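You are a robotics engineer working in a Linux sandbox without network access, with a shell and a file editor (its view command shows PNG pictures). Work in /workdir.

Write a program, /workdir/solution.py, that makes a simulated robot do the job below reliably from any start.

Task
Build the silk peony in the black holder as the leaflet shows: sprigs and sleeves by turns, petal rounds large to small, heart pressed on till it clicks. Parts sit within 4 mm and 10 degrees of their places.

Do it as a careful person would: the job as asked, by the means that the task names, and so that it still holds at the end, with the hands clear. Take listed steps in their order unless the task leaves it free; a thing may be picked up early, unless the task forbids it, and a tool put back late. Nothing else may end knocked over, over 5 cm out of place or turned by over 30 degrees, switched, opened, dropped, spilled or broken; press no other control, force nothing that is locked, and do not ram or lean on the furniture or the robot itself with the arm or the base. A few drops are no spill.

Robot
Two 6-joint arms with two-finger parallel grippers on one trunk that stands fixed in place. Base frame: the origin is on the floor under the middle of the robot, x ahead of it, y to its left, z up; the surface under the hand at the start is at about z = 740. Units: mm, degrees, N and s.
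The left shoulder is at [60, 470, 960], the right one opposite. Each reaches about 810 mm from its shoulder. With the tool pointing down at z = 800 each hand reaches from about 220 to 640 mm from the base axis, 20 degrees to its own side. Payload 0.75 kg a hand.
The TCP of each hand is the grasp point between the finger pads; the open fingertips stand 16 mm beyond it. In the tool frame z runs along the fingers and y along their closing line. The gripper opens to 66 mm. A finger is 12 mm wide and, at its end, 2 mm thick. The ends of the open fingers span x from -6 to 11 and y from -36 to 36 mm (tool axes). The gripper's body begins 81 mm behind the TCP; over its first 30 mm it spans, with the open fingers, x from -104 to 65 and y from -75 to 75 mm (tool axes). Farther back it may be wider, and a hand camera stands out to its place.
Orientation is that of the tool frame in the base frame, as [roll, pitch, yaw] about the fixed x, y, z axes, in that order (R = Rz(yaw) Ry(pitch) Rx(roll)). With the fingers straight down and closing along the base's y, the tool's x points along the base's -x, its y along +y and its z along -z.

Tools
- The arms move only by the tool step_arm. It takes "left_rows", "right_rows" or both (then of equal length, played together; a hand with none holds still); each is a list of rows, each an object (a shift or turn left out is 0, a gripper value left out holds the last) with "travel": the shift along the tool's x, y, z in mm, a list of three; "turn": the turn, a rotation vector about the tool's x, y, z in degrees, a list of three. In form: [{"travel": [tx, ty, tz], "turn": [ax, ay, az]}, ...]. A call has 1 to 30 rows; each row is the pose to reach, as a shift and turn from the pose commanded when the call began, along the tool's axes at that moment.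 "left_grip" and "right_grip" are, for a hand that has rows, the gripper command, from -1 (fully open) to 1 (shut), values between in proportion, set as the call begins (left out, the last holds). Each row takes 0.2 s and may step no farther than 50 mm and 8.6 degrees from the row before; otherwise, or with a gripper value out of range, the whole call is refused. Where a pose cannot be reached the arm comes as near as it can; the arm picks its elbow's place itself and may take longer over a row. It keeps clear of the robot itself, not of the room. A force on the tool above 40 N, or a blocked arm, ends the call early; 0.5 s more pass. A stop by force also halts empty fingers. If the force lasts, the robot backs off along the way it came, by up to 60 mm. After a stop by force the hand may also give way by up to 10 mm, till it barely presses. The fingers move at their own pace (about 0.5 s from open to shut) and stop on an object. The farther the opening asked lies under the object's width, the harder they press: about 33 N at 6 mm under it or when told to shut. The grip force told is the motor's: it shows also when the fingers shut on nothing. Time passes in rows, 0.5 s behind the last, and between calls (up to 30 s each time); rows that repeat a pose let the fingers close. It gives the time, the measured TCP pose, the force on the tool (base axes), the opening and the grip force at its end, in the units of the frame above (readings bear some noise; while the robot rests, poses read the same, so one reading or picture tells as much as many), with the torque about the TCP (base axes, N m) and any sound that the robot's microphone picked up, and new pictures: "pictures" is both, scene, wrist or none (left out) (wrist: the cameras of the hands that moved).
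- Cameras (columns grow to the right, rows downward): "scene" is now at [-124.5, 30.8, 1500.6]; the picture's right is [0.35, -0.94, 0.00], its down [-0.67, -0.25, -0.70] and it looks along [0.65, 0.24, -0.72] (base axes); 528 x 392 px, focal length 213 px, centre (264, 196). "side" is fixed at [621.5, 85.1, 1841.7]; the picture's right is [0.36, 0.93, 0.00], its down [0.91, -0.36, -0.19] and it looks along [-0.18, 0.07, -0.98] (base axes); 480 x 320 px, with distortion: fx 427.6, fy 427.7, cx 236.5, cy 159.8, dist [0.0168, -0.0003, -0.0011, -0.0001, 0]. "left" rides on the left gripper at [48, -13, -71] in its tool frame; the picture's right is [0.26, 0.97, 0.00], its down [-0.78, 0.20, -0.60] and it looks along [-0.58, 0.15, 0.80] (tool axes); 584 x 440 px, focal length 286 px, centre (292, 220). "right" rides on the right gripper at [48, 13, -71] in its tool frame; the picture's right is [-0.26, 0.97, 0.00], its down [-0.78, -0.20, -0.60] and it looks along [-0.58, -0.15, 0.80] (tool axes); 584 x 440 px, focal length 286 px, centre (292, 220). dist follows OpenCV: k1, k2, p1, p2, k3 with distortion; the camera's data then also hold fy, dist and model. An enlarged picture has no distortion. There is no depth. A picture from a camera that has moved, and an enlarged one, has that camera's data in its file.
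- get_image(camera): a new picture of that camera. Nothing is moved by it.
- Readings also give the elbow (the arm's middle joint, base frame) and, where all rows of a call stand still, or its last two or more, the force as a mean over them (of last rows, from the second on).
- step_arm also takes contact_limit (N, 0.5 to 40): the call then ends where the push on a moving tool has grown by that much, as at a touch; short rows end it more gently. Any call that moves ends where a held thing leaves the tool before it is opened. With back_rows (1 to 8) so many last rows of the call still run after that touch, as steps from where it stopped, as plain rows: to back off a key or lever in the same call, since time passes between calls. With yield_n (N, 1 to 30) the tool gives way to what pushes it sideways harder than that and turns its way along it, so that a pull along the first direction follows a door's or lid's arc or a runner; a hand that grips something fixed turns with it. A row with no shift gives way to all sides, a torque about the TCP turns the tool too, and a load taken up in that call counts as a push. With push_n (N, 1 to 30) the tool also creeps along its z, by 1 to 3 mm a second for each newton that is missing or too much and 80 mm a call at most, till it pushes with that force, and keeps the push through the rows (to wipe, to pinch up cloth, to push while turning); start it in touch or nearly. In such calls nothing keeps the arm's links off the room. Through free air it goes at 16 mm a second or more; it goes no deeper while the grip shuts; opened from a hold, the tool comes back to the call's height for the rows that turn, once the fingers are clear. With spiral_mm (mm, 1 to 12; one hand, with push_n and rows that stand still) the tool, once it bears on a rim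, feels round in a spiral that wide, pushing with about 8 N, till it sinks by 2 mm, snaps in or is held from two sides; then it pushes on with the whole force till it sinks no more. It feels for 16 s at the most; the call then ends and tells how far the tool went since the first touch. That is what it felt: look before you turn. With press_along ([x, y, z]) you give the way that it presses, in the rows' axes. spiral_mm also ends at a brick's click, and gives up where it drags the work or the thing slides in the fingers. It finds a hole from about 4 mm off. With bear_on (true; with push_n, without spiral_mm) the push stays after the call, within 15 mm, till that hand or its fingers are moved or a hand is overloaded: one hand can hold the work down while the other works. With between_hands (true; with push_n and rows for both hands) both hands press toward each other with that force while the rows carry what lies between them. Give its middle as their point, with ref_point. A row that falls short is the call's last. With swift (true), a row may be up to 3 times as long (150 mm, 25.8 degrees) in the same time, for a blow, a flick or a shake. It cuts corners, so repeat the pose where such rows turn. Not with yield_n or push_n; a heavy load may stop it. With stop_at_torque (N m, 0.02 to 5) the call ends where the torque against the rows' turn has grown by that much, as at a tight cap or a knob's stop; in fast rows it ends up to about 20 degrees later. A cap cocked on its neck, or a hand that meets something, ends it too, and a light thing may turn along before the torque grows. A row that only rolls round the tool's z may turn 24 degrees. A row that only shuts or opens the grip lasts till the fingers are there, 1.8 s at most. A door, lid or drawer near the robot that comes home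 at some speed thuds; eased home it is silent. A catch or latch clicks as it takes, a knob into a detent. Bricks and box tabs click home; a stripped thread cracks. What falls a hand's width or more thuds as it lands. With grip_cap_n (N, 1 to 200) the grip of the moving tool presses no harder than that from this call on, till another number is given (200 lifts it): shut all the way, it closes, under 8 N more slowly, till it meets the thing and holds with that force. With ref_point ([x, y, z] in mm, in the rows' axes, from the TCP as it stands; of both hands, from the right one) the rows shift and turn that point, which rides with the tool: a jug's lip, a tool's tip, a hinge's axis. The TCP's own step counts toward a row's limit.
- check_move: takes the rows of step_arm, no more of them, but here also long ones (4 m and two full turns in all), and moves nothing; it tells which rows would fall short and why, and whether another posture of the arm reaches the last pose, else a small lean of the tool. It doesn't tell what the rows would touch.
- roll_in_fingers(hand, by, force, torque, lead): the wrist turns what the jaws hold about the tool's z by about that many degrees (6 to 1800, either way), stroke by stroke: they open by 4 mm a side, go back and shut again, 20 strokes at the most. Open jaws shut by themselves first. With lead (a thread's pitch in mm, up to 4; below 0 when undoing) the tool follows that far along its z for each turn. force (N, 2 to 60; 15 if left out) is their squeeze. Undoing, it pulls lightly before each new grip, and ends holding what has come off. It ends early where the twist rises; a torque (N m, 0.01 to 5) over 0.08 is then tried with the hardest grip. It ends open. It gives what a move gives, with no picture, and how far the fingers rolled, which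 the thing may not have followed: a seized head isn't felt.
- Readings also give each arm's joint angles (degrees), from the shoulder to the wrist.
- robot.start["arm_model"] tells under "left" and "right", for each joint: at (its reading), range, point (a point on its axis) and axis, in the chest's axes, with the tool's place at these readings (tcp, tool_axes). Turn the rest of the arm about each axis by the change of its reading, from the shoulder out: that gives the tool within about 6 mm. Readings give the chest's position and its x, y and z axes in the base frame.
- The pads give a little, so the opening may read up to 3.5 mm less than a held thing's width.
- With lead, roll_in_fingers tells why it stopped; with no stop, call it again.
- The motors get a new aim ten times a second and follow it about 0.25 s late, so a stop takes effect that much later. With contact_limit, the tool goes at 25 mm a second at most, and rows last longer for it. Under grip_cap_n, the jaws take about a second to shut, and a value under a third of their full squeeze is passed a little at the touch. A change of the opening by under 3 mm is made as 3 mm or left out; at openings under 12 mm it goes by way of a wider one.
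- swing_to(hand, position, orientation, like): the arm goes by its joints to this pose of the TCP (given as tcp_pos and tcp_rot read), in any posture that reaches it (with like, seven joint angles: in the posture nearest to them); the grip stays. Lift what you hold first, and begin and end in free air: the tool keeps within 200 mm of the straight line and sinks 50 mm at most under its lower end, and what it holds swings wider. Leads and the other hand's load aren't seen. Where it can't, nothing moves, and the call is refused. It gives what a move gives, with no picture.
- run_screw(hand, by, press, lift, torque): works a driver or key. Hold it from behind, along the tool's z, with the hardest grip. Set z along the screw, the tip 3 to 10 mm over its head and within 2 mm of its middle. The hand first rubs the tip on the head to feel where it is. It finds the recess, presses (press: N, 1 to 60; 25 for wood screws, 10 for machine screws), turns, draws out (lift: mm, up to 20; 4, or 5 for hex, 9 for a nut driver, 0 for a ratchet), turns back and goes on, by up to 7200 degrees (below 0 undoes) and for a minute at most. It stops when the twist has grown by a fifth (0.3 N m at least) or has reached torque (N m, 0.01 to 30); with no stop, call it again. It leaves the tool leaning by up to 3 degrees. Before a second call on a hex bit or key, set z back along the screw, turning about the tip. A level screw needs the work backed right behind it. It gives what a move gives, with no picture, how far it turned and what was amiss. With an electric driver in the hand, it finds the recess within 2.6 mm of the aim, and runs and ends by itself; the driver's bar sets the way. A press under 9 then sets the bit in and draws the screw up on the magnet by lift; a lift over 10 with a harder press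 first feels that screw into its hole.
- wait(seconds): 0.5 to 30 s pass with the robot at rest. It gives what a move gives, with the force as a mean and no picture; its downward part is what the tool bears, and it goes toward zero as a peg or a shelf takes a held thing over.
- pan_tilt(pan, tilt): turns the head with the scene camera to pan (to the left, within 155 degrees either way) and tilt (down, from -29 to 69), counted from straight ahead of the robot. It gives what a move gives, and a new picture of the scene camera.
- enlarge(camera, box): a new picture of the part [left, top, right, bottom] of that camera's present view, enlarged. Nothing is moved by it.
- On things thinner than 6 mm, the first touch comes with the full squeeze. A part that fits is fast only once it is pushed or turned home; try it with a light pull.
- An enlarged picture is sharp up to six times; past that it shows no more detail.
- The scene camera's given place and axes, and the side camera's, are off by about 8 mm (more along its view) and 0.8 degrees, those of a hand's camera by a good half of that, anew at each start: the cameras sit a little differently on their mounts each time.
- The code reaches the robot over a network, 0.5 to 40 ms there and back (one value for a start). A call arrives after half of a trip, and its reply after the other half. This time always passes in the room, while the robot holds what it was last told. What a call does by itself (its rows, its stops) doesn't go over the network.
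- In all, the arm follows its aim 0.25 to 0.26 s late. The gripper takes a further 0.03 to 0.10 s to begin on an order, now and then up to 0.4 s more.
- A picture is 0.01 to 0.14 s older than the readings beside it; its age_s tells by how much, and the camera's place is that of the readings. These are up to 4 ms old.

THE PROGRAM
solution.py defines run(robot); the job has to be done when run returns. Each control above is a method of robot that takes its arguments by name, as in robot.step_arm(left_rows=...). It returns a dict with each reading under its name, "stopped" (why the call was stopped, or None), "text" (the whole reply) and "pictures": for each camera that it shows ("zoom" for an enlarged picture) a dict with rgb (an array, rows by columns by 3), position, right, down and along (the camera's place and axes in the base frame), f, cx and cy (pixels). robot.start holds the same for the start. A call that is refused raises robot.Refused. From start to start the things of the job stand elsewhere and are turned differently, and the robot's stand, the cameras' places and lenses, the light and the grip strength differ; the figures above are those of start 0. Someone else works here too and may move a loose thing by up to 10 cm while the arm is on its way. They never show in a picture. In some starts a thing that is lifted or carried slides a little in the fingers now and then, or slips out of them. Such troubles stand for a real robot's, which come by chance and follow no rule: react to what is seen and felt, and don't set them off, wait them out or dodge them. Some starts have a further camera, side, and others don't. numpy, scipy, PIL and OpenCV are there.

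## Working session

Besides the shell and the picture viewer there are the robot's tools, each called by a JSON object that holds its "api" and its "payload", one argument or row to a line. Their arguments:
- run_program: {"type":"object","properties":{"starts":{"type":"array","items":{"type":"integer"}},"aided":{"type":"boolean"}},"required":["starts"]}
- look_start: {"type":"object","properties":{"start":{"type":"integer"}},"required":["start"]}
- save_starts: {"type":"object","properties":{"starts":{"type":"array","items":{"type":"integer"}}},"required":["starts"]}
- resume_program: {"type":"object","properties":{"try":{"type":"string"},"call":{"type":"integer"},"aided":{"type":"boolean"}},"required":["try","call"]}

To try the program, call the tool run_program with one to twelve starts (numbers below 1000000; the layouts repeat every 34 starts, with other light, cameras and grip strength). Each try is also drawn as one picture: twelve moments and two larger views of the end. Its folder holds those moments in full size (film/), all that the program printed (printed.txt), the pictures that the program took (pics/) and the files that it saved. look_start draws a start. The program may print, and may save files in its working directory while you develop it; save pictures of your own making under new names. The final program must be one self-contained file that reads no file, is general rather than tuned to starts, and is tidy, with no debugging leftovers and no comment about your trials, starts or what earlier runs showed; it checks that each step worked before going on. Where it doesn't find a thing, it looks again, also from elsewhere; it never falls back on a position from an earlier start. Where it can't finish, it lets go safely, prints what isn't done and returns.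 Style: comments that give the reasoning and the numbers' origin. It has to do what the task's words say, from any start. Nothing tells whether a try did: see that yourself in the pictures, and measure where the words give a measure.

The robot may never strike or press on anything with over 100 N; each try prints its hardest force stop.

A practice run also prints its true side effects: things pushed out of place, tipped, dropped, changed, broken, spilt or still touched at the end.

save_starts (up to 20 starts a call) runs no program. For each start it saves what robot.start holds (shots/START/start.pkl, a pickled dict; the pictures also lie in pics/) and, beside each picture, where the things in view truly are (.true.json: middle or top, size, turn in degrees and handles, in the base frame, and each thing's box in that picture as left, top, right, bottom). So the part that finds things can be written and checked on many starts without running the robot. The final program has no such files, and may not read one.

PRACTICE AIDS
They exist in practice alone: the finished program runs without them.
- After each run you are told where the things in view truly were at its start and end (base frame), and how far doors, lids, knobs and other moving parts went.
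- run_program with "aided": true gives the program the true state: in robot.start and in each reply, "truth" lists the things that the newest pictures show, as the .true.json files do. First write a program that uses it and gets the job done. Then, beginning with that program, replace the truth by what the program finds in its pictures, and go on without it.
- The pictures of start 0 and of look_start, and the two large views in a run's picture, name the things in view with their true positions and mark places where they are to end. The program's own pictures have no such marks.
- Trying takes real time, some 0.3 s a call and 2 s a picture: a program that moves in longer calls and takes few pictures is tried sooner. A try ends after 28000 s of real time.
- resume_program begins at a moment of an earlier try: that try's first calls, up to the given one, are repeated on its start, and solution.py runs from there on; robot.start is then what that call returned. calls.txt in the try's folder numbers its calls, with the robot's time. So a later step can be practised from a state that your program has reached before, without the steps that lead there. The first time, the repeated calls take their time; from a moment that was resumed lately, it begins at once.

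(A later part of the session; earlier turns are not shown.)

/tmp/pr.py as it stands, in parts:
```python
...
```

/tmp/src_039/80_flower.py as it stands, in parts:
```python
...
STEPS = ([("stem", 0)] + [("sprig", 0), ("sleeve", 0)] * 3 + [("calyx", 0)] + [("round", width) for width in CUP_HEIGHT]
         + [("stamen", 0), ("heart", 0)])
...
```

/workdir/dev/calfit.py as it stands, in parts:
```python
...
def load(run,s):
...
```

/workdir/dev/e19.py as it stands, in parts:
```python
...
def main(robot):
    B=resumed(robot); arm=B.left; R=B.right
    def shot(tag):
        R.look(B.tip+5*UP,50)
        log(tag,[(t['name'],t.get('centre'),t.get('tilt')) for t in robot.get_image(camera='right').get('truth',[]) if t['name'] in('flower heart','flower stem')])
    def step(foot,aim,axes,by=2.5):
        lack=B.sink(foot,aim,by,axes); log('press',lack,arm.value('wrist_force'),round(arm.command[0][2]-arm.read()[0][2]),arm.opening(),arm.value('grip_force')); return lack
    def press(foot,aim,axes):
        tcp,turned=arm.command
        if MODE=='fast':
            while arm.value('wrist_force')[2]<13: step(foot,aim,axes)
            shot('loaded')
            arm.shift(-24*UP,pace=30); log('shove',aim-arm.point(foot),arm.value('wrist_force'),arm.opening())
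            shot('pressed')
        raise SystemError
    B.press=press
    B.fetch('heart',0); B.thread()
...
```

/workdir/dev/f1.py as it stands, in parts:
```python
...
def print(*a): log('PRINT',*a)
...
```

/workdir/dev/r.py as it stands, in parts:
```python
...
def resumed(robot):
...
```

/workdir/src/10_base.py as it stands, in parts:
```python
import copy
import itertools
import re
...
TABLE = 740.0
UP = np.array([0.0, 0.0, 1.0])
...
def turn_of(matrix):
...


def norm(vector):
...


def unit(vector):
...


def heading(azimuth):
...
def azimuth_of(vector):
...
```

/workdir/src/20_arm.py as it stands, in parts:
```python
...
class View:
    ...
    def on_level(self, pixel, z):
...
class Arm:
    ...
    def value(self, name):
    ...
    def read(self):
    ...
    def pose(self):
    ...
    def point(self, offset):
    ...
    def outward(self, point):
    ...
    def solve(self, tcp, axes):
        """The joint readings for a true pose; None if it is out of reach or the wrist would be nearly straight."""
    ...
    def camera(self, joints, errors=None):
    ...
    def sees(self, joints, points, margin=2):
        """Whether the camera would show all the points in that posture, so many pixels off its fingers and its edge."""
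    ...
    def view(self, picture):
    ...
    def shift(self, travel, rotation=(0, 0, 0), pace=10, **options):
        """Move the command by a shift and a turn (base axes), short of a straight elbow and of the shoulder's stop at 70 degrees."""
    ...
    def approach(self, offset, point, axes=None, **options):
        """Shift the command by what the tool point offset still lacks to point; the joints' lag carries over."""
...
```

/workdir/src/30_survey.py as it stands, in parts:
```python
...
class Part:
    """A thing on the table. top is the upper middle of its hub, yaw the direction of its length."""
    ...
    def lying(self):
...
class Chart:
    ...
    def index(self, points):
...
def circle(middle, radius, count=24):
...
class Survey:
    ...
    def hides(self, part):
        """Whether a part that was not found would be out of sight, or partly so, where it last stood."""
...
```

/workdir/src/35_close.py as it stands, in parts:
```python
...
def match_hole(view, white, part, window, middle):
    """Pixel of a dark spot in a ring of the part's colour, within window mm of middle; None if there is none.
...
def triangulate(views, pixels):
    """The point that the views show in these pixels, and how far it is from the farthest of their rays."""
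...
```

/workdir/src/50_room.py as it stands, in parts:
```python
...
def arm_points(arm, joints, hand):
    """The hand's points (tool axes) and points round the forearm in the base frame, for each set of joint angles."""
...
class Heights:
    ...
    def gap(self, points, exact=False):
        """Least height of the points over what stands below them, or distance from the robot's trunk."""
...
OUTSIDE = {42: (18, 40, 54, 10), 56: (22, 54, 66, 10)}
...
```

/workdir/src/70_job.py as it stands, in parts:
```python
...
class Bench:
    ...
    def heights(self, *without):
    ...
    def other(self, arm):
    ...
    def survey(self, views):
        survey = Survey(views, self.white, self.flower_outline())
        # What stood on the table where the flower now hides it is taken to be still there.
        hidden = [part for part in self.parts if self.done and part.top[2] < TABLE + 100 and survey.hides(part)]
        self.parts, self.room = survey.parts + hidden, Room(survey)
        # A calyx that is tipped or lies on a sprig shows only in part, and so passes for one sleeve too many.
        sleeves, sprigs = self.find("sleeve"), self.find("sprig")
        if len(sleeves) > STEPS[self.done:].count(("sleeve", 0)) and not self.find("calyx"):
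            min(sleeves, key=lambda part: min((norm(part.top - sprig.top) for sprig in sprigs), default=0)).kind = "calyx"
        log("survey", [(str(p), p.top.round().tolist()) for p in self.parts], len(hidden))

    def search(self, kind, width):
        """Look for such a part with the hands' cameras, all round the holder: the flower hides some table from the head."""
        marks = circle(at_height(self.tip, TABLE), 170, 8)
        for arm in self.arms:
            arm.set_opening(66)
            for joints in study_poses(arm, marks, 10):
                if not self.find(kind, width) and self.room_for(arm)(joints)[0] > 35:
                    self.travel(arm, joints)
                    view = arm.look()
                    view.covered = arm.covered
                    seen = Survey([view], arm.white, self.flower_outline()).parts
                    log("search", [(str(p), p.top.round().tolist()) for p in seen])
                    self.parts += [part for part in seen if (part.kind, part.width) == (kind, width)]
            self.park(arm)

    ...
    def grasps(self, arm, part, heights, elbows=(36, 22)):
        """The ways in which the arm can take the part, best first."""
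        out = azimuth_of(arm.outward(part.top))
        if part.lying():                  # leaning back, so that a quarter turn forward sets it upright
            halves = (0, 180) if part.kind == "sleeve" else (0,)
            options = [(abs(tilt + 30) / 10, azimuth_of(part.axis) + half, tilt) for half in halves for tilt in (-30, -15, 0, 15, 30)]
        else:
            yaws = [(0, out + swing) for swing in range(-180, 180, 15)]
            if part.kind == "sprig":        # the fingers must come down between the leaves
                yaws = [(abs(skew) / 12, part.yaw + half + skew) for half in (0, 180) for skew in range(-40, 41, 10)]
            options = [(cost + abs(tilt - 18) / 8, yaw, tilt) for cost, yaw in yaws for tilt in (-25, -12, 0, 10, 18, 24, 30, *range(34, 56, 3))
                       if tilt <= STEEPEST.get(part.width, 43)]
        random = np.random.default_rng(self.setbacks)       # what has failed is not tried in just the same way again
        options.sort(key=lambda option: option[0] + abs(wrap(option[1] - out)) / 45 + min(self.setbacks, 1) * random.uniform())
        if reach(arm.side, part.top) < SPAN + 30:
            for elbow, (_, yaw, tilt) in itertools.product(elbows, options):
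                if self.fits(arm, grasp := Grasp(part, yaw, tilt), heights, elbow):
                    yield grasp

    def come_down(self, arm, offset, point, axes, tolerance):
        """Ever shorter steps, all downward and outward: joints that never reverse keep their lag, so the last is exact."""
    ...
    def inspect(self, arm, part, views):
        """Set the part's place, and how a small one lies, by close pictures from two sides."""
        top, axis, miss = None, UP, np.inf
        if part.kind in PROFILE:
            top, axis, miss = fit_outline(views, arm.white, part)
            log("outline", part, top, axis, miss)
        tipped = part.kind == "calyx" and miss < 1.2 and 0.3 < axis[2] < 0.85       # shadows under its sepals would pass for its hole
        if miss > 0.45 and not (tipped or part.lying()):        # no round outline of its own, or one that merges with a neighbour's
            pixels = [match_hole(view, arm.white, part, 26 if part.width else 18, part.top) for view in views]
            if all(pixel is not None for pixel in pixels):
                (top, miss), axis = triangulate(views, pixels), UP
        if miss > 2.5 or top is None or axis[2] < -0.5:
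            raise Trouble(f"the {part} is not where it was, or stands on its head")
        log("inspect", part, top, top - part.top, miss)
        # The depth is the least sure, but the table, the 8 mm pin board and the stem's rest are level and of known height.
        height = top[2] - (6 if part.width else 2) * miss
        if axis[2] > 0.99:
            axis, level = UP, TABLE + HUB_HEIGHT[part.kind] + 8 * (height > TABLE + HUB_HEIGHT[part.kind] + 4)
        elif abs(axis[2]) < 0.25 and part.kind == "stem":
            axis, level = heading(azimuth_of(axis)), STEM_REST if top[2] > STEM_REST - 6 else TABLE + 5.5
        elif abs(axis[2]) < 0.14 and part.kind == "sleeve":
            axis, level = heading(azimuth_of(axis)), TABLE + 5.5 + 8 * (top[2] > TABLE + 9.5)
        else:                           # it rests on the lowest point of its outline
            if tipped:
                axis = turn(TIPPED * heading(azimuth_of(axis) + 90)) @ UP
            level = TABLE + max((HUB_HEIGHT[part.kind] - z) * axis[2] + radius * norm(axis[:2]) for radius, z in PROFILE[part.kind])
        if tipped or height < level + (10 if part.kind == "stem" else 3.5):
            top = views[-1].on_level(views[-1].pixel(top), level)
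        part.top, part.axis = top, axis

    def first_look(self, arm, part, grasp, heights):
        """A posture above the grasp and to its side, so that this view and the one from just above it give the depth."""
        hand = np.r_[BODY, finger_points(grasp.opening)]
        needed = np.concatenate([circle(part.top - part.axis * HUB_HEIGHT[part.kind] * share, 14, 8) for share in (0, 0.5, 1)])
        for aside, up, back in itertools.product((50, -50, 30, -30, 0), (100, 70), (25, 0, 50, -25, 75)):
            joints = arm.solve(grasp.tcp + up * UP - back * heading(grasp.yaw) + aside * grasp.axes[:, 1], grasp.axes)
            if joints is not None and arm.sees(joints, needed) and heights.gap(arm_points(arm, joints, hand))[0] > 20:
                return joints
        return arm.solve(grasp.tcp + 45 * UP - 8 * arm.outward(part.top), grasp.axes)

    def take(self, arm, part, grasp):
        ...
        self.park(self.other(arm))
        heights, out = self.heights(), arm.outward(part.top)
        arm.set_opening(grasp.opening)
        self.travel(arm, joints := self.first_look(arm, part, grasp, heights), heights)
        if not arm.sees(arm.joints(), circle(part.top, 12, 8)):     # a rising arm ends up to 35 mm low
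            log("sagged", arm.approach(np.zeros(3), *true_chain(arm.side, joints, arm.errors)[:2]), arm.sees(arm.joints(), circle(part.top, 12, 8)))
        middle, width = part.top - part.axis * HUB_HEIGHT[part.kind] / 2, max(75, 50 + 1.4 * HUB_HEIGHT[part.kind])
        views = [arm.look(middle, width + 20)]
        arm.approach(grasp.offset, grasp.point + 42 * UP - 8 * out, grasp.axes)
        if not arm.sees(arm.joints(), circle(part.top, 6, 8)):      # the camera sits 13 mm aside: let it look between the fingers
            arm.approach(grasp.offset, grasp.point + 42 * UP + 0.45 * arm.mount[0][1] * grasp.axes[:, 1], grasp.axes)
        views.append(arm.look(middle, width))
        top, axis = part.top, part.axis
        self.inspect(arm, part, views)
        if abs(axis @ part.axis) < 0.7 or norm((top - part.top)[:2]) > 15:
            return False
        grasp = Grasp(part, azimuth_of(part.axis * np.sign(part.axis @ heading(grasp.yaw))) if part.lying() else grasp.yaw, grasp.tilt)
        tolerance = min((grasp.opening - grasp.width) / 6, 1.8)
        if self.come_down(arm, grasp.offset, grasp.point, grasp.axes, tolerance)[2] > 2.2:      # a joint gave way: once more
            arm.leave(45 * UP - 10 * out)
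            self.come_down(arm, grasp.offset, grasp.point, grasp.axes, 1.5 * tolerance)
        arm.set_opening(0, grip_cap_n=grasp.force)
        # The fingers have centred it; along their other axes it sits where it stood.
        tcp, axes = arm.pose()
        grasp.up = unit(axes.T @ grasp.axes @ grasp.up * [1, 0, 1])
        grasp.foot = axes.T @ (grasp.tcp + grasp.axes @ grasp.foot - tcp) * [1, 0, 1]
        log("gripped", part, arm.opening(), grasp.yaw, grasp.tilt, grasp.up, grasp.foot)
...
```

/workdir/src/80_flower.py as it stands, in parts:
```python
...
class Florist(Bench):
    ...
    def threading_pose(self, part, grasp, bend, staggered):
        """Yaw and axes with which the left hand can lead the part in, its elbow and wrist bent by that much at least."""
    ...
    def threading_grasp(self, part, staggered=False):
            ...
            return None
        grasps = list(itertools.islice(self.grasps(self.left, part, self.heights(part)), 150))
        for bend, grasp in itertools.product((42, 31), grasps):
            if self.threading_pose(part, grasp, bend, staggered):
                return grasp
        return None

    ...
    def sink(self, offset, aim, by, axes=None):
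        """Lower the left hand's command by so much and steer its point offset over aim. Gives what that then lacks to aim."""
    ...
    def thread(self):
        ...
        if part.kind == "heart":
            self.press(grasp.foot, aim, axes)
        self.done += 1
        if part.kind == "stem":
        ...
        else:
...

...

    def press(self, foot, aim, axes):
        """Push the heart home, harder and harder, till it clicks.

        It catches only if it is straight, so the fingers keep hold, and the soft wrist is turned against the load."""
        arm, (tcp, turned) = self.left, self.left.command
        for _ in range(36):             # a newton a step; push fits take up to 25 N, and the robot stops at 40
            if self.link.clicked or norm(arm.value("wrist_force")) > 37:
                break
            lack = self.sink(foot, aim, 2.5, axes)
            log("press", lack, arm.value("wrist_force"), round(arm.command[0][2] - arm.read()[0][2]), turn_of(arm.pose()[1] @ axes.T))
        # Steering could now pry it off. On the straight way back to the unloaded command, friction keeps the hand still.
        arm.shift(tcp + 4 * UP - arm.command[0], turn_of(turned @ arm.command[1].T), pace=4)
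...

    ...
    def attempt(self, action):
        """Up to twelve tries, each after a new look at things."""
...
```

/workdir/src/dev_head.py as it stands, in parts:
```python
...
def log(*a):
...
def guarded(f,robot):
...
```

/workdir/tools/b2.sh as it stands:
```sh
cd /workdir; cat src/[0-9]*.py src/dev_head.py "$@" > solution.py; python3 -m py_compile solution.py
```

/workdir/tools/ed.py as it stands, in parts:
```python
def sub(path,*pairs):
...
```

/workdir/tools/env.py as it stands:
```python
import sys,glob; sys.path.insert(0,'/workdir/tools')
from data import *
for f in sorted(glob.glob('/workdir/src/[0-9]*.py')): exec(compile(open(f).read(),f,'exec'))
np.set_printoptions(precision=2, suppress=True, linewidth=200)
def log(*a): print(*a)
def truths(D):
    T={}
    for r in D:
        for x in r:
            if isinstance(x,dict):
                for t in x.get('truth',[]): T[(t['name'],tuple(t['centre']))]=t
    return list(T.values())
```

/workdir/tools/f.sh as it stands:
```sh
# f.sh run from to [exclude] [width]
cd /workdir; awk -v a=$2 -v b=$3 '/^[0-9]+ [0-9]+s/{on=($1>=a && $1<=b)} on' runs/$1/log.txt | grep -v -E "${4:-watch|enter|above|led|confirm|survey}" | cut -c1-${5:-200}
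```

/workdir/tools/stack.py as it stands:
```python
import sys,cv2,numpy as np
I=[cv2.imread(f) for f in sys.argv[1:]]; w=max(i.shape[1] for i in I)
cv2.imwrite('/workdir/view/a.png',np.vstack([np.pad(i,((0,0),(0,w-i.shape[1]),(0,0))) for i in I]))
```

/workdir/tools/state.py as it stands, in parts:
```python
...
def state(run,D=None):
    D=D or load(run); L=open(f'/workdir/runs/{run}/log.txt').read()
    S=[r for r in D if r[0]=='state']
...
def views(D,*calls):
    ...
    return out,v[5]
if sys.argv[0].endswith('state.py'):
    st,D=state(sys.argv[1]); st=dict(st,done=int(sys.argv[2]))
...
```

```bash
cd /workdir; python3 /tmp/pr.py 051 055 056 058 063 064 | grep -v "064_start257" | awk '{print}' | sort -t'F' -k2 | awk '$0 ~ /slip at \(/ || $(NF-2)>19 || $(NF-3)>19' | cut -c1-120; ls states; ls runs/*/data.pkl | wc -l; ls runs/05[168]*/data.pkl runs/049*/data.pkl 2>/dev/null | head
```

```text
055_start141 14.6 30 SNAP n 8 z 7.2 8.12 Fmax 10.7 slip at 
058_start166 14.7 34 SNAP n 5 z 7.5 8.44 Fmax 10.7 slip at 
064_start256 14.4 34 SNAP n 4 z 7.0 8.1 Fmax 12.5 slip at 
063_start210 14.4 18 SNAP n 7 z 7.3 8.28 Fmax 12.6 slip at 
055_start146 14.7 34 SNAP n 7 z 7.4 8.23 Fmax 13.3 slip at 
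055_start142 14.6 18 SNAP n 6 z 7.6 8.48 Fmax 14.3 slip at 
055_start152 14.7 18 SNAP n 10 z 7.2 7.85 Fmax 14.4 slip at 
058_start171 14.5 18 SNAP n 11 z 7.5 8.71 Fmax 14.4 slip at 
056_start160 14.8 24 SNAP n 7 z 6.9 7.63 Fmax 14.5 slip at 
056_start162 14.5 43 SNAP n 7 z 7.1 8.01 Fmax 14.9 slip at 
051_start116 14.8 34 SNAP n 15 z 6.7 7.71 Fmax 15.2 slip at 
058_start175 14.5 30 SNAP n 7 z 7.1 7.69 Fmax 15.2 slip at 
063_start214 14.8 30 SNAP n 14 z 7.3 8.19 Fmax 15.5 slip at 
063_start219 14.4 24 SNAP n 13 z 7.1 8.06 Fmax 15.5 slip at 
063_start220 14.7 18 SNAP n 16 z 7.1 8.11 Fmax 15.5 slip at 
063_start215 14.7 37 SNAP n 18 z 7.0 7.42 Fmax 15.7 slip at 
056_start185 14.4 24 SNAP n 15 z 7.0 7.88 Fmax 15.8 slip at 
063_start213 14.6 24 SNAP n 12 z 6.8 8.08 Fmax 15.9 slip at 
058_start173 14.7 24 SNAP n 6 z 7.0 8.03 Fmax 16.2 slip at 
051_start111 14.5 24 SNAP n 13 z 7.3 8.29 Fmax 16.8 slip at 
058_start168 14.5 40 SNAP n 17 z 7.0 8.57 Fmax 16.8 slip at (np.float64(16.6),)
056_start155 14.6 18 SNAP n 7 z 7.3 8.42 Fmax 17.0 slip at 
056_start157 14.6 18 SNAP n 7 z 7.5 8.57 Fmax 17.0 slip at 
064_start262 14.1 24 SNAP n 6 z 7.3 8.26 Fmax 17.3 slip at 
058_start174 14.6 34 SNAP n 12 z 6.6 7.73 Fmax 17.5 slip at 
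056_start170 14.7 18 SNAP n 14 z 7.3 8.54 Fmax 17.8 slip at 
064_start261 14.5 37 SNAP n 17 z 6.6 7.4 Fmax 17.8 slip at 
055_start147 14.6 34 SNAP n 22 z 6.8 7.97 Fmax 18.1 slip at 
056_start187 14.4 34 SNAP n 19 z 6.7 7.7 Fmax 18.5 slip at 
055_start138 14.8 43 SNAP n 13 z 6.7 8.02 Fmax 18.6 slip at 
055_start148 14.7 34 SNAP n 12 z 7.6 8.85 Fmax 18.6 slip at 
051_start110 14.7 18 SNAP n 11 z 6.8 7.72 Fmax 18.8 slip at 
058_start172 14.8 43 SNAP n 10 z 6.9 8.11 Fmax 19.0 slip at 
063_start217 14.5 34 SNAP n 17 z 6.6 7.89 Fmax 19.3 slip at 
064_start260 14.6 40 SNAP n 13 z 7.0 7.8 Fmax 19.3 slip at 
055_start143 14.8 18 SNAP n 18 z 7.4 8.89 Fmax 19.4 slip at (np.float64(19.4),)
063_start211 14.4 18 SNAP n 16 z 7.5 8.73 Fmax 20.0 slip at 
064_start267 14.8 18 SNAP n 17 z 7.6 8.95 Fmax 20.2 slip at 
051_start106 14.6 34 SNAP n 10 z 7.2 8.44 Fmax 20.4 slip at 
063_start221 14.5 34 SNAP n 20 z 6.7 7.93 Fmax 21.2 slip at 
058_start169 14.6 30 SNAP n 23 z 6.8 8.15 Fmax 21.6 slip at 
051_start127 14.5 30 SNAP n 18 z 7.2 8.17 Fmax 21.7 slip at 
055_start153 14.4 34 SNAP n 15 z 6.5 7.86 Fmax 21.7 slip at 
056_start163 14.6 24 SNAP n 10 z 6.8 7.97 Fmax 21.7 slip at 
051_start133 14.3 37 SNAP n 17 z 6.8 8.22 Fmax 21.8 slip at 
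064_start253 14.5 24 SNAP n 19 z 6.9 7.22 Fmax 22.2 slip at 
063_start214 14.8 34 SNAP n 21 z 7.2 8.01 Fmax 22.4 slip at 
051_start103 14.6 18 SNAP n 17 z 7.2 8.96 Fmax 22.6 slip at (np.float64(22.6),)
063_start212 14.6 18 SNAP n 11 z 6.7 7.88 Fmax 22.7 slip at 
051_start105 14.4 18 SNAP n 12 z 6.8 9.35 Fmax 23.2 slip at (np.float64(23.2),)
058_start164 14.4 34 SNAP n 20 z 7.2 8.36 Fmax 23.5 slip at 
056_start159 15.0 30 SNAP n 17 z 6.8 10.85 Fmax 23.6 slip at (np.float64(23.3),)
051_start122 14.6 24 SNAP n 21 z 7.0 8.6 Fmax 23.8 slip at (np.float64(23.8),)
056_start158 14.5 40 SNAP n 14 z 6.9 8.01 Fmax 23.9 slip at 
058_start156 14.6 24 SNAP n 22 z 7.2 8.14 Fmax 23.9 slip at 
064_start259 14.8 18 SNAP n 15 z 7.6 11.84 Fmax 24.3 slip at (np.float64(19.3),)
063_start218 14.6 34 SNAP n 16 z 6.7 8.1 Fmax 24.6 slip at 
051_start130 14.8 0 SNAP n 22 z 6.9 7.97 Fmax 24.9 slip at 
056_start154 14.7 30 SNAP n 21 z 6.9 7.99 Fmax 31.6 slip at 
051_start130 14.7 34 ---- n 28 z 7.1 11.08 Fmax 32.8 slip at (np.float64(24.0),)
051_start130 14.7 34 ---- n 27 z 7.1 12.19 Fmax 33.1 slip at (np.float64(24.5),)
051_start130 14.7 34 ---- n 27 z 7.0 11.93 Fmax 33.2 slip at (np.float64(23.9),)
051_start122 14.6 24 ---- n 30 z 7.1 12.01 Fmax 34.3 slip at (np.float64(22.6),)
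051_start111 14.8 24 ---- n 24 z 7.3 7.91 Fmax 34.5 slip at 
064_start259 14.8 18 ---- n 21 z 7.4 13.08 Fmax 34.9 slip at (np.float64(22.5),)
051_start130 14.6 37 ---- n 28 z 7.2 11.92 Fmax 35.5 slip at (np.float64(24.0),)
064_start259 14.8 18 ---- n 28 z 7.4 13.25 Fmax 36.6 slip at (np.float64(24.3),)
0.pkl
1.pkl
10.pkl
11.pkl
12.pkl
13.pkl
14.pkl
15.pkl
16.pkl
17.pkl
18.pkl
19.pkl
2.pkl
21.pkl
22.pkl
28.pkl
3.pkl
31.pkl
32.pkl
4.pkl
5.pkl
6.pkl
7.pkl
8.pkl
9.pkl
83
runs/049_start11/data.pkl
```

```bash
cd /workdir; cat > /tmp/p2.py <<'E'
import re,glob,sys,numpy as np
v=lambda s,k=0:np.array(re.findall(r'\[(.*?)\]',s)[k].replace(',',' ').split(),float)
for f in sorted(sum((glob.glob(f'/workdir/runs/{b}*/log.txt') for b in ('051','056','058','063','064')),[])):
    L=open(f).read().split('\n'); cur=[]
    for l in L:
        if 'gripped heart' in l: g=l.split()[6]
        if 's press ' in l: cur.append((v(l)[2],v(l,1)[2],float(re.findall(r'\] (-?\d+) ',l)[0])))
        if 's eased' in l and cur:
            c=np.array(cur); cur=[]
            if c[:,1].max()>21:
                k=np.argmax(c[:,1]>19); s=np.polyfit(-c[2:,2],c[2:,1],1)
                print(f[14:26],g,'lead0',c[0,2],'k',k,'lead',c[k,2],'F',c[k,1],'slope',s[0].round(2),'fit at k',np.polyval(s,-c[k,2]).round(1),'res',np.std(np.polyval(s,-c[2:,2])-c[2:,1]).round(1))
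            break
E
python3 /tmp/p2.py
```

```text
Traceback (most recent call last):
  File "/tmp/p2.py", line 7, in <module>
    if 's press ' in l: cur.append((v(l)[2],v(l,1)[2],float(re.findall(r'\] (-?\d+) ',l)[0])))
                                                            ~~~~~~~~~~~~~~~~~~~~~~~~~~~~^^^
IndexError: list index out of range
```

```bash
cd /workdir; sed -i "s/r'\\\\\] (-?\\\\d+) '/r'\\\\] (-?[\\\\d.]+)'/" /tmp/p2.py; grep findall /tmp/p2.py | tail -1; python3 /tmp/p2.py
```

```text
        if 's press ' in l: cur.append((v(l)[2],v(l,1)[2],float(re.findall(r'\] (-?[\d.]+)',l)[0])))
051_start103 18 lead0 10.0 k 12 lead -19.0 F 20.0 slope 0.45 fit at k 18.1 res 1.6
051_start105 18 lead0 6.0 k 8 lead -13.0 F 19.7 slope 0.57 fit at k 20.5 res 0.4
051_start111 24 lead0 16.0 k 13 lead -14.0 F 20.2 slope 0.49 fit at k 20.4 res 1.3
051_start122 24 lead0 10.0 k 16 lead -27.0 F 20.0 slope 0.43 fit at k 19.9 res 1.1
051_start127 30 lead0 6.0 k 15 lead -30.0 F 19.9 slope 0.35 fit at k 19.5 res 0.8
051_start130 37 lead0 9.0 k 12 lead -21.0 F 19.6 slope 0.4 fit at k 20.5 res 0.9
051_start133 37 lead0 12.0 k 13 lead -19.0 F 19.6 slope 0.32 fit at k 19.1 res 1.0
056_start154 30 lead0 -11.0 k 8 lead -30.0 F 19.8 slope 0.44 fit at k 16.8 res 2.3
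056_start158 40 lead0 2.0 k 12 lead -28.0 F 19.3 slope 0.38 fit at k 19.1 res 2.3
056_start159 30 lead0 -1.0 k 13 lead -32.0 F 20.6 slope 0.49 fit at k 19.7 res 3.8
056_start163 24 lead0 -10.0 k 7 lead -27.0 F 19.4 slope 1.18 fit at k 18.2 res 1.5
058_start156 24 lead0 12.0 k 15 lead -24.0 F 20.2 slope 0.53 fit at k 13.2 res 5.0
058_start164 34 lead0 15.0 k 13 lead -17.0 F 21.2 slope 0.5 fit at k 13.5 res 4.7
058_start169 30 lead0 25.0 k 19 lead -22.0 F 19.4 slope 0.52 fit at k 17.8 res 3.8
063_start212 18 lead0 -7.0 k 10 lead -31.0 F 22.7 slope 0.87 fit at k 20.0 res 2.8
063_start214 34 lead0 1.0 k 18 lead -38.0 F 19.8 slope 0.42 fit at k 19.4 res 2.8
063_start218 34 lead0 -6.0 k 14 lead -40.0 F 21.6 slope 0.57 fit at k 18.6 res 3.6
063_start221 34 lead0 19.0 k 18 lead -24.0 F 20.2 slope 0.55 fit at k 18.3 res 4.0
064_start253 24 lead0 20.0 k 17 lead -22.0 F 22.2 slope 0.55 fit at k 18.2 res 4.1
064_start257 18 lead0 -4.0 k 8 lead -23.0 F 22.3 slope 0.66 fit at k 18.0 res 2.9
064_start259 18 lead0 -2.0 k 9 lead -23.0 F 19.7 slope 0.75 fit at k 14.8 res 3.8
```

```bash
cd /workdir; grep -n -E "TROUBLE|sagged|blocked|draw|relocate" runs/064_start264/log.txt | cut -c1-140 | head -24; grep -E "TROUBLE" runs/064_start261/log.txt | cut -c1-120
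```

```text
59:123 190s relocate sprig right [ 449.17 -195.4   748.87] [370.   69.  748.5] 62.0
61:128 198s TROUBLE the sprig is not where it was, or stands on its head
65:143 208s relocate sprig right [ 464.  -142.   748.5] [370.   69.  748.5] 62.0
116:276 392s relocate sprig right [ 513.  -193.   748.5] [397.   24.  748.5] 81.0
144:353 499s relocate sleeve right [ 375.2  -123.24  762.  ] [397.  24. 762.] 62.72987564386635
148:358 506s relocate sleeve right [ 366.28 -126.5   750.18] [380.89  24.92 750.31] 157.89188348702393
179:429 617s relocate sprig right [ 608.  -234.   748.5] [397.   24.  748.5] 77.0
208:507 728s relocate sleeve right [ 454.08 -304.63  762.  ] [388.   6. 762.] 52.764972312768116
239:581 832s relocate calyx right [ 514.12 -327.82  752.  ] [388.   6. 752.] 62.385104686669536
356:870 1212s relocate 70 mm petal round right [605.51 -47.96 747.5 ] [397.   24.  747.5] 52.72782777724677
408:1009 1397s TROUBLE the 42 mm petal round is not where it was, or stands on its head
413:1031 1422s TROUBLE the 42 mm petal round is not where it was, or stands on its head
418:1052 1447s TROUBLE the 42 mm petal round is not where it was, or stands on its head
423:1073 1470s TROUBLE the 42 mm petal round is not where it was, or stands on its head
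428:1094 1494s TROUBLE the 42 mm petal round is not where it was, or stands on its head
433:1115 1518s TROUBLE the 42 mm petal round is not where it was, or stands on its head
438:1136 1542s TROUBLE the 42 mm petal round is not where it was, or stands on its head
443:1157 1565s TROUBLE the 42 mm petal round is not where it was, or stands on its head
448:1179 1592s TROUBLE the 42 mm petal round is not where it was, or stands on its head
453:1200 1616s TROUBLE the 42 mm petal round is not where it was, or stands on its head
458:1222 1641s TROUBLE the 42 mm petal round is not where it was, or stands on its head
463:1243 1665s TROUBLE the 42 mm petal round is not where it was, or stands on its head
116 200s TROUBLE the place for the stem is not in sight
919 1353s TROUBLE the 42 mm petal round is not where it was, or stands on its head
939 1375s TROUBLE the 42 mm petal round is not where it was, or stands on its head
```

```bash
cd /workdir; python3 tools/pics.py 064_start264 4 0.6 left 1003-1075; cp view/a.png view/b.png;  python3 tools/pics.py 064_start261 4 0.6 left 912-960; cp view/a.png view/c.png; python3 tools/stack.py view/b.png view/c.png; cat > /tmp/a.py <<'E'
exec(open('/workdir/tools/state.py').read().split("if sys.argv[0]")[0])
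for run,lo,hi in (('064_start264',1003,1075),('064_start261',912,960)):
    D=load(run); L=open(f'/workdir/runs/{run}/log.txt').read()
    import ast
    top=[np.array(t) for l in L.split('\n') if ' survey ' in l and int(l.split()[0])>lo for n,t in ast.literal_eval(l[l.index('['):l.rindex(']')+1]) if n.startswith('42')][0]
    for r in D:
        if r[0]=='view' and lo<=r[1]<=hi and r[2]=='left':
            v,w=views(D,r[1]); v=v[0]; p=Part('round',top,width=42); d=v.place-top
            print(r[1],top,'elev',round(np.degrees(np.arctan2(d[2],norm(d[:2])))),'dist',round(norm(d)),match_hole(v,w,p,26,top))
E
python3 /tmp/a.py
```

```text
8
6
1007 [513. -25. 747.] elev 40 dist 208 [285.05 252.06]
1009 [513. -25. 747.] elev 27 dist 119 None
1029 [513. -25. 747.] elev 39 dist 202 [296.5  242.74]
1031 [513. -25. 747.] elev 29 dist 121 None
1050 [513. -25. 747.] elev 40 dist 205 [289.85 251.16]
1052 [513. -25. 747.] elev 28 dist 120 None
1071 [513. -25. 747.] elev 39 dist 203 [294.37 246.84]
1073 [513. -25. 747.] elev 29 dist 119 None
917 [500.  -8. 748.] elev 36 dist 214 None
919 [500.  -8. 748.] elev 36 dist 123 [289.56 257.33]
937 [500.  -8. 748.] elev 36 dist 215 None
939 [500.  -8. 748.] elev 36 dist 123 [290.8  258.43]
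957 [500.  -8. 748.] elev 36 dist 214 [286.58 235.55]
959 [500.  -8. 748.] elev 36 dist 122 [290.88 257.62]
```

View /workdir/view/a.png

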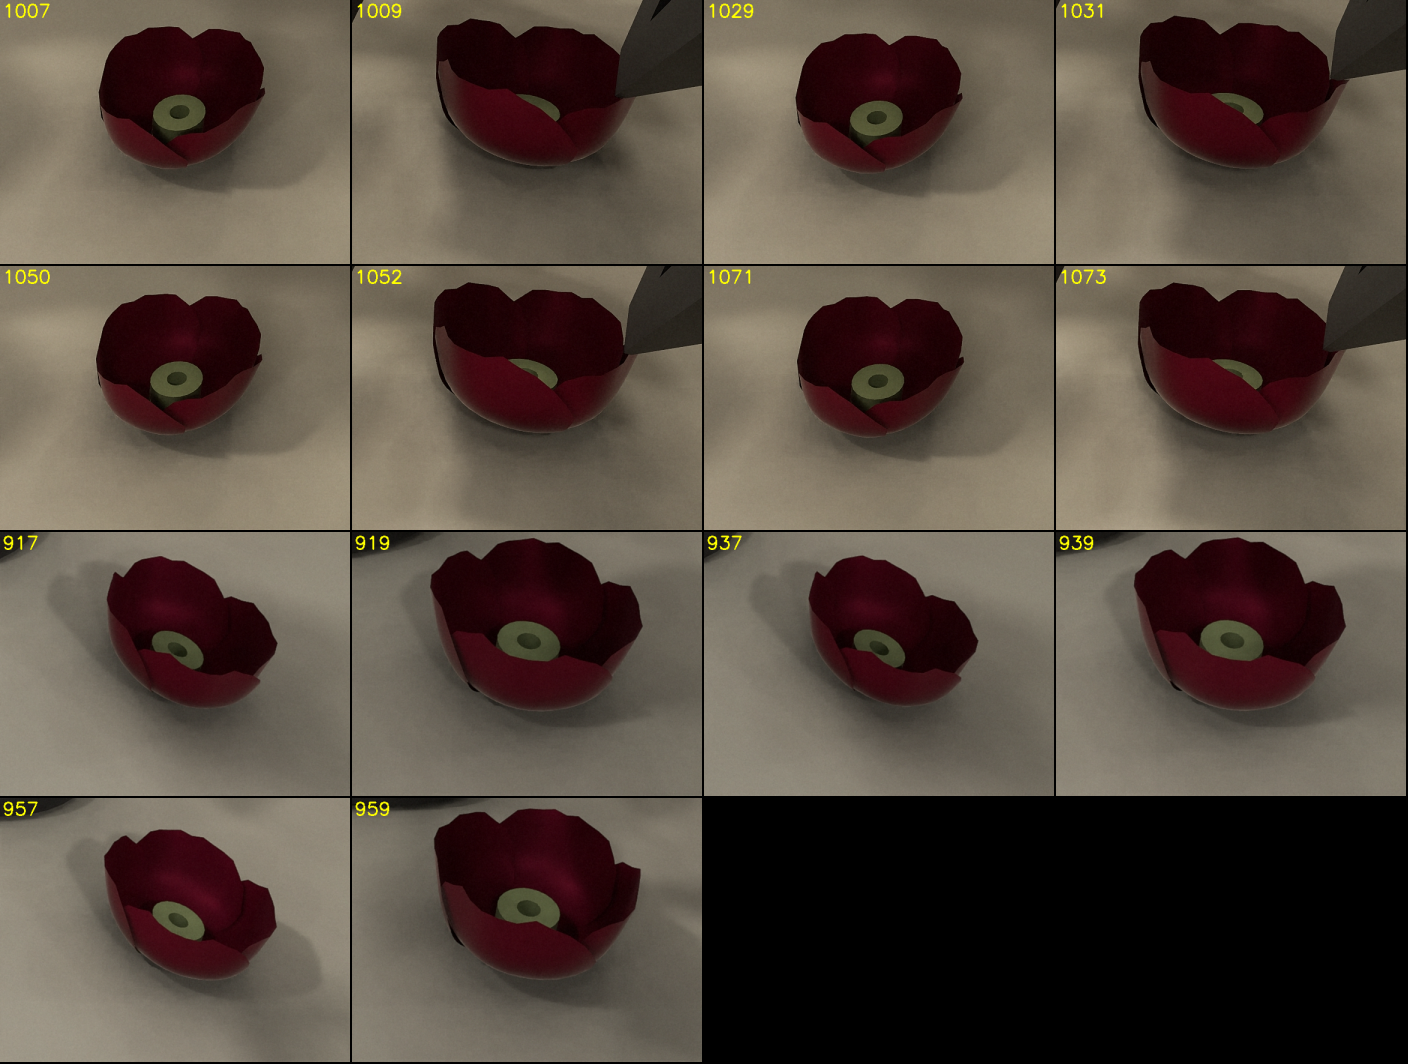

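```bash
cd /workdir; cp -r src backup/src_064; cat tools/ed.py; cat > /tmp/e.py <<'E'
exec(open('/workdir/tools/ed.py').read())
sub('70_job.py',
'''        for aside, up, back in itertools.product((50, -50, 30, -30, 0), (100, 70), (25, 0, 50, -25, 75)):
            joints = arm.solve(grasp.tcp + up * UP - back * heading(grasp.yaw) + aside * grasp.axes[:, 1], grasp.axes)
            if joints is not None and arm.sees(joints, needed) and heights.gap(arm_points(arm, joints, hand))[0] > 20:
                return joints
        return arm.solve(grasp.tcp + 45 * UP - 8 * arm.outward(part.top), grasp.axes)
''','''        options = []
        for aside, up, back in itertools.product((50, -50, 30, -30, 0), (100, 70, 125), (25, 0, 50, -25, 75)):
            joints = arm.solve(grasp.tcp + up * UP - back * heading(grasp.yaw) + aside * grasp.axes[:, 1], grasp.axes)
            if joints is not None and arm.sees(joints, needed) and heights.gap(arm_points(arm, joints, hand))[0] > 20:
                # The small cups' walls hide their hubs from less than 36 degrees above, and the arm sags: 44 are wanted.
                flat = max(unit(part.top - arm.camera(joints)[0])[2] + 0.7, 0) if part.width in OUTSIDE else 0
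                options.append((flat + 0.1 * (aside == 0), len(options), joints))
        return min(options)[2] if options else arm.solve(grasp.tcp + 45 * UP - 8 * arm.outward(part.top), grasp.axes)
''',
'''        arm.approach(grasp.offset, grasp.point + 42 * UP - 8 * out, grasp.axes)
        if not arm.sees(arm.joints(), circle(part.top, 6, 8)):      # the camera sits 13 mm aside: let it look between the fingers
''','''        arm.approach(grasp.offset, grasp.point + (55 if part.width in OUTSIDE else 42) * UP - 8 * out, grasp.axes)
        if not arm.sees(arm.joints(), circle(part.top, 6, 8)):      # the camera sits 13 mm aside: let it look between the fingers
''',
'''                (top, miss), axis = triangulate(views, pixels), UP
''','''                (top, miss), axis = triangulate(views, pixels), UP
            elif part.width in OUTSIDE and (spots := [view.on_level(pixel, part.top[2]) for view, pixel in zip(views, pixels) if pixel is not None]):
                top, miss = spots[0], 0     # the wall hides it in one view; the wide grip makes do with the other
''',
'''        if self.come_down(arm, grasp.offset, grasp.point, grasp.axes, tolerance)[2] > 2.2:      # a joint gave way: once more
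''','''        slack = 5.5 if part.kind in ("sleeve", "stamen") and not part.lying() else 2.2      # these can as well be held lower
        if self.come_down(arm, grasp.offset, grasp.point, grasp.axes, tolerance)[2] > slack:        # a joint gave way: once more
''',
'''            halves = (0, 180) if part.kind == "sleeve" else (0,)
            options = [(abs(tilt + 30) / 10, azimuth_of(part.axis) + half, tilt) for half in halves for tilt in (-30, -15, 0, 15, 30)]
''','''            halves = (0,) if part.kind in ("stem", "calyx") else (0, 180)
            options = [(abs(tilt + 30) / 10, azimuth_of(part.axis) + half, tilt) for half in halves for tilt in (-30, -15, 0, 15, 30, 42)]
''',
'''        hidden = [part for part in self.parts if self.done and part.top[2] < TABLE + 100 and survey.hides(part)]
''','''        hidden = [part for part in self.parts if self.done and part.top[2] < TABLE + 100 and survey.hides(part)]
        for new, old in itertools.product(survey.parts, self.parts if self.done else []):
            if new.width and old.width and norm(new.top - old.top) < 15:        # the flower may cut its outline and make it look smaller
                new.width = old.width
''',
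'''                    self.parts += [part for part in seen if (part.kind, part.width) == (kind, width)]
''','''                    for part in seen:
                        if (part.kind, part.width) == (kind, width):        # it may have been taken for another
                            self.parts = [other for other in self.parts if norm(other.top - part.top) > 12] + [part]
''')
sub('80_flower.py',
'''        grasps = list(itertools.islice(self.grasps(self.left, part, self.heights(part)), 150))
        for bend, grasp in itertools.product((42, 31), grasps):
            if self.threading_pose(part, grasp, bend, staggered):
''','''        grasps = list(itertools.islice(self.grasps(self.left, part, self.heights(part)), 150))
        for bend, grasp in itertools.product((42, 31), grasps):
            if grasp.up[0] < 0.5 and self.threading_pose(part, grasp, bend, staggered):        # else the hand would be upside down
''',
'''            self.press(grasp.foot, aim, axes)
''','''            self.press(grasp, aim, axes)
''','''    def press(self, foot, aim, axes):
''','''    def press(self, grasp, aim, axes):
''',
'''        arm, (tcp, turned) = self.left, self.left.command
        for _ in range(36):             # a newton a step; push fits take up to 25 N, and the robot stops at 40
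            if self.link.clicked or norm(arm.value("wrist_force")) > 37:
                break
            lack = self.sink(foot, aim, 2.5, axes)
            log("press", lack, arm.value("wrist_force"), round(arm.command[0][2] - arm.read()[0][2]), turn_of(arm.pose()[1] @ axes.T))
''','''        arm, foot, (tcp, turned) = self.left, grasp.foot, self.left.command
        for _ in range(30):             # a newton a step
            if self.link.clicked or arm.value("wrist_force")[2] > 19:
                break
            lack = self.sink(foot, aim, 2.5, axes)
            log("press", lack, arm.value("wrist_force"), round(arm.command[0][2] - arm.read()[0][2]), turn_of(arm.pose()[1] @ axes.T))
        # Push fits take up to 25 N, but from 22 N on the heart creeps through the fingers. A quick shove to about 33 N is
        # over before it has slid out. Should the robot stop it at 40 N, the fingers still hold.
        if not self.link.clicked:
            with contextlib.suppress(Trouble):
                arm.shift(0.8 * (arm.command[0] - tcp) - 3 * UP, 0.8 * turn_of(arm.command[1] @ turned.T), pace=50)
            log("shove", aim - arm.point(foot), arm.value("wrist_force"), round(arm.command[0][2] - arm.read()[0][2]), turn_of(arm.pose()[1] @ axes.T))
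            grasp.foot = foot + grasp.up * max(aim[2] - arm.point(foot)[2] - 7, 0)        # it stands on the wire 7 mm down
''')
sub('10_base.py','import copy\n','import contextlib\nimport copy\n')
E
python3 /tmp/e.py; sed -i "s/B.press=press//" /dev/null; cat > dev/r4.py <<'E'
def main(robot):
    B=resumed(robot); end=min(len(STEPS),B.done+1)
    while B.done<end: B.attempt(B.step)
    log('DONE')
def run(robot): guarded(main,robot)
E
python3 tools/state.py 064_start257 16; sh tools/b2.sh dev/r.py dev/r3.py; for r in 064_start259 064_start253 063_start218 063_start221 063_start214 063_start212; do echo $r $(grep "confirm ('stamen" runs/$r/log.txt | head -1); done
```

```text
def sub(path,*pairs):
    path='/workdir/src/'+path; s=open(path).read()
    for a,b in zip(pairs[::2],pairs[1::2]):
        assert s.count(a)==1,(s.count(a),a[:70]); s=s.replace(a,b)
    open(path,'w').write(s)
def between(path,a,b,new):
    path='/workdir/src/'+path; s=open(path).read(); assert s.count(a)==1,(s.count(a),a)
    i=s.index(a); j=s.index(b,i+1) if b else len(s); open(path,'w').write(s[:i]+new+s[j:])
064_start259 1070 1534s confirm ('stamen', 0) 19.0
064_start253 1325 1810s confirm ('stamen', 0) 18.5
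063_start218 1223 1798s confirm ('stamen', 0) 17.5
063_start221 1137 1588s confirm ('stamen', 0) 18.0
063_start214 1133 1582s confirm ('stamen', 0) 18.0
063_start212 1145 1648s confirm ('stamen', 0) 19.5sed: couldn't edit /dev/null: not a regular file
```

{"api": "resume_program", "payload": {
  "try": "064_start257",
  "call": 1076
}}

```text
start 257: the program ran to its end; ended at 1555 s after 68 calls; force stops 0; side effects: none; picture: runs/066_start257/film.png
truly, at the start (base frame, mm): stem holder middle [411.0, 140.0, 760.0], turned 101.0 degrees; flower stem middle [308.0, 264.0, 757.0], turned 179.0 degrees; leaf sprig middle [409.0, -158.0, 746.0], turned -90.0 degrees; stem sleeve middle [271.0, 146.0, 751.0], turned -22.0 degrees; leaf sprig middle [464.0, -156.0, 746.0], turned -96.0 degrees; stem sleeve middle [314.0, -50.0, 759.0], turned -90.0 degrees; leaf sprig middle [527.0, -124.0, 746.0], turned -85.0 degrees; stem sleeve middle [356.0, -204.0, 751.0], turned 167.0 degrees; calyx middle [592.0, 95.0, 746.0], turned -76.0 degrees; petal round middle [650.0, 431.0, 747.0], turned -99.0 degrees; petal round middle [443.0, 335.0, 751.0], turned -39.0 degrees; petal round middle [351.0, 506.0, 754.0], turned -8.0 degrees; petal round middle [582.0, 282.0, 754.0], turned 3.0 degrees; petal round middle [589.0, 8.0, 753.0], turned -3.0 degrees; petal round middle [393.0, 0.0, 752.0], turned 127.0 degrees; petal round middle [494.0, 37.0, 750.0], turned 67.0 degrees
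truly, at the end (base frame, mm): stem holder middle [411.0, 140.0, 760.0], turned 101.0 degrees; leaf sprig middle [411.0, 140.0, 818.0], turned -92.0 degrees; leaf sprig middle [411.0, 140.0, 849.0], turned -18.0 degrees; leaf sprig middle [410.0, 140.0, 879.0], turned -160.0 degrees; petal round middle [410.0, 140.0, 923.0], turned -141.0 degrees; petal round middle [411.0, 139.0, 935.0], turned -66.0 degrees; petal round middle [411.0, 139.0, 945.0], turned -18.0 degrees; petal round middle [411.0, 139.0, 953.0], turned -22.0 degrees; petal round middle [411.0, 140.0, 959.0], turned -146.0 degrees; petal round middle [411.0, 140.0, 965.0], turned 64.0 degrees; petal round middle [411.0, 140.0, 971.0], turned 64.0 degrees; stamen ring middle [411.0, 139.0, 976.0], turned -107.0 degrees; flower heart middle [411.0, 140.0, 987.0], turned -66.0 degrees; iron handle middle [379.0, -501.0, 757.0], turned -90.0 degrees; iron handle middle [379.0, -446.0, 757.0], turned -90.0 degrees; iron handle middle [379.0, -394.0, 757.0], turned -90.0 degrees
```

```bash
cd /workdir; sh tools/f.sh 066_start257 48 100 'watch|above|travel|survey' 160 | head -30; python3 tools/state.py 064_start259 16; sh tools/b2.sh dev/r.py dev/r3.py
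```

```text
51 1534s enter [-0.32  0.46  0.37] [-2.4, 2.5, 2.0]
52 1535s enter [-0.97  1.26  0.78] [2.7, -1.6, 5.1]
53 1536s enter [-0.07  0.68  5.48] [3.6, -3.3, 5.0]
53 1536s led 1.4481291947224957 [0.04 0.33 5.48]
54 1536s press [0.03 0.16 6.08] [-1.1, 1.5, 1.6] 2 [-0.61 -0.49 -0.03]
55 1537s press [ 0.42 -0.8   6.9 ] [-7.9, 8.3, 0.1] 1 [-0.13 -0.37 -0.  ]
56 1538s press [0.52 0.23 7.24] [-9.1, 7.7, 2.5] -1 [-0.21 -0.18  0.04]
57 1539s press [-0.18  1.13  7.04] [-7.2, 7.3, 5.2] -4 [-0.21 -0.18  0.05]
58 1539s press [-0.28  1.23  7.04] [-1.0, 1.1, 11.1] -7 [-0.21 -0.18  0.05]
59 1540s press [-0.96  0.67  7.29] [2.0, -2.7, 14.5] -9 [-0.07 -0.31  0.11]
60 1541s press [-0.91  0.8   7.42] [3.0, -2.7, 16.9] -11 [-0.14 -0.24  0.08]
61 1542s press [-1.42  1.37  7.66] [3.5, -4.3, 19.2] -13 [-0.4  -0.39 -0.08]
62 1542s HEARD ['heard: snap']
62 1542s shove [-1.43 -0.67 13.2 ] [-1.3, -0.5, 22.2] -27 [-0.03  0.49  0.03]
63 1545s eased [-0.57 -0.06 12.51] [6.4, -4.2, 1.9] [ 0.18  0.15 -0.04]
64 1546s opened 22 21.5
68 1555s confirm ('heart', 0) 19.0
68 1555s DONE
```

{"api": "resume_program", "payload": {
  "try": "064_start259",
  "call": 1070
}}

```text
start 259: the program ran to its end; ended at 2662 s after 1063 calls; force stops 0; side effects: peony heart is still touched; picture: runs/067_start259/film.png
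truly, at the start (base frame, mm): stem holder middle [490.0, 196.0, 760.0], turned -102.0 degrees; flower stem middle [342.0, 254.0, 757.0], turned 176.0 degrees; leaf sprig middle [432.0, -104.0, 746.0], turned -86.0 degrees; stem sleeve middle [398.0, 112.0, 751.0], turned -144.0 degrees; leaf sprig middle [495.0, -130.0, 746.0], turned -91.0 degrees; stem sleeve middle [402.0, -53.0, 745.0], turned -105.0 degrees; leaf sprig middle [598.0, -111.0, 746.0], turned 124.0 degrees; stem sleeve middle [441.0, -275.0, 751.0], turned -160.0 degrees; calyx middle [548.0, -301.0, 746.0], turned -45.0 degrees; petal round middle [620.0, 468.0, 747.0], turned -94.0 degrees; petal round middle [463.0, 345.0, 751.0], turned -65.0 degrees; petal round middle [412.0, 492.0, 754.0], turned 174.0 degrees; petal round middle [607.0, 332.0, 754.0], turned 148.0 degrees; petal round middle [624.0, 9.0, 753.0], turned -2.0 degrees; petal round middle [436.0, 24.0, 752.0], turned -91.0 degrees; petal round middle [529.0, 64.0, 750.0], turned 150.0 degrees
truly, at the end (base frame, mm): stem holder middle [490.0, 196.0, 760.0], turned -102.0 degrees; flower stem middle [490.0, 196.0, 868.0], turned -70.0 degrees; leaf sprig middle [490.0, 197.0, 818.0], turned -72.0 degrees; stem sleeve middle [490.0, 196.0, 832.0], turned -128.0 degrees; leaf sprig middle [490.0, 196.0, 849.0], turned 2.0 degrees; leaf sprig middle [491.0, 196.0, 879.0], turned -127.0 degrees; calyx middle [490.0, 196.0, 910.0], turned -6.0 degrees; petal round middle [490.0, 196.0, 923.0], turned -126.0 degrees; petal round middle [491.0, 196.0, 935.0], turned -79.0 degrees; petal round middle [490.0, 195.0, 945.0], turned 171.0 degrees; petal round middle [491.0, 196.0, 953.0], turned 145.0 degrees; petal round middle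 [491.0, 196.0, 959.0], turned -26.0 degrees; petal round middle [490.0, 196.0, 965.0], turned -74.0 degrees; petal round middle [490.0, 195.0, 971.0], turned 151.0 degrees; stamen ring middle [491.0, 195.0, 976.0], turned 124.0 degrees; flower heart middle [490.0, 196.0, 998.0], turned 120.0 degrees
```

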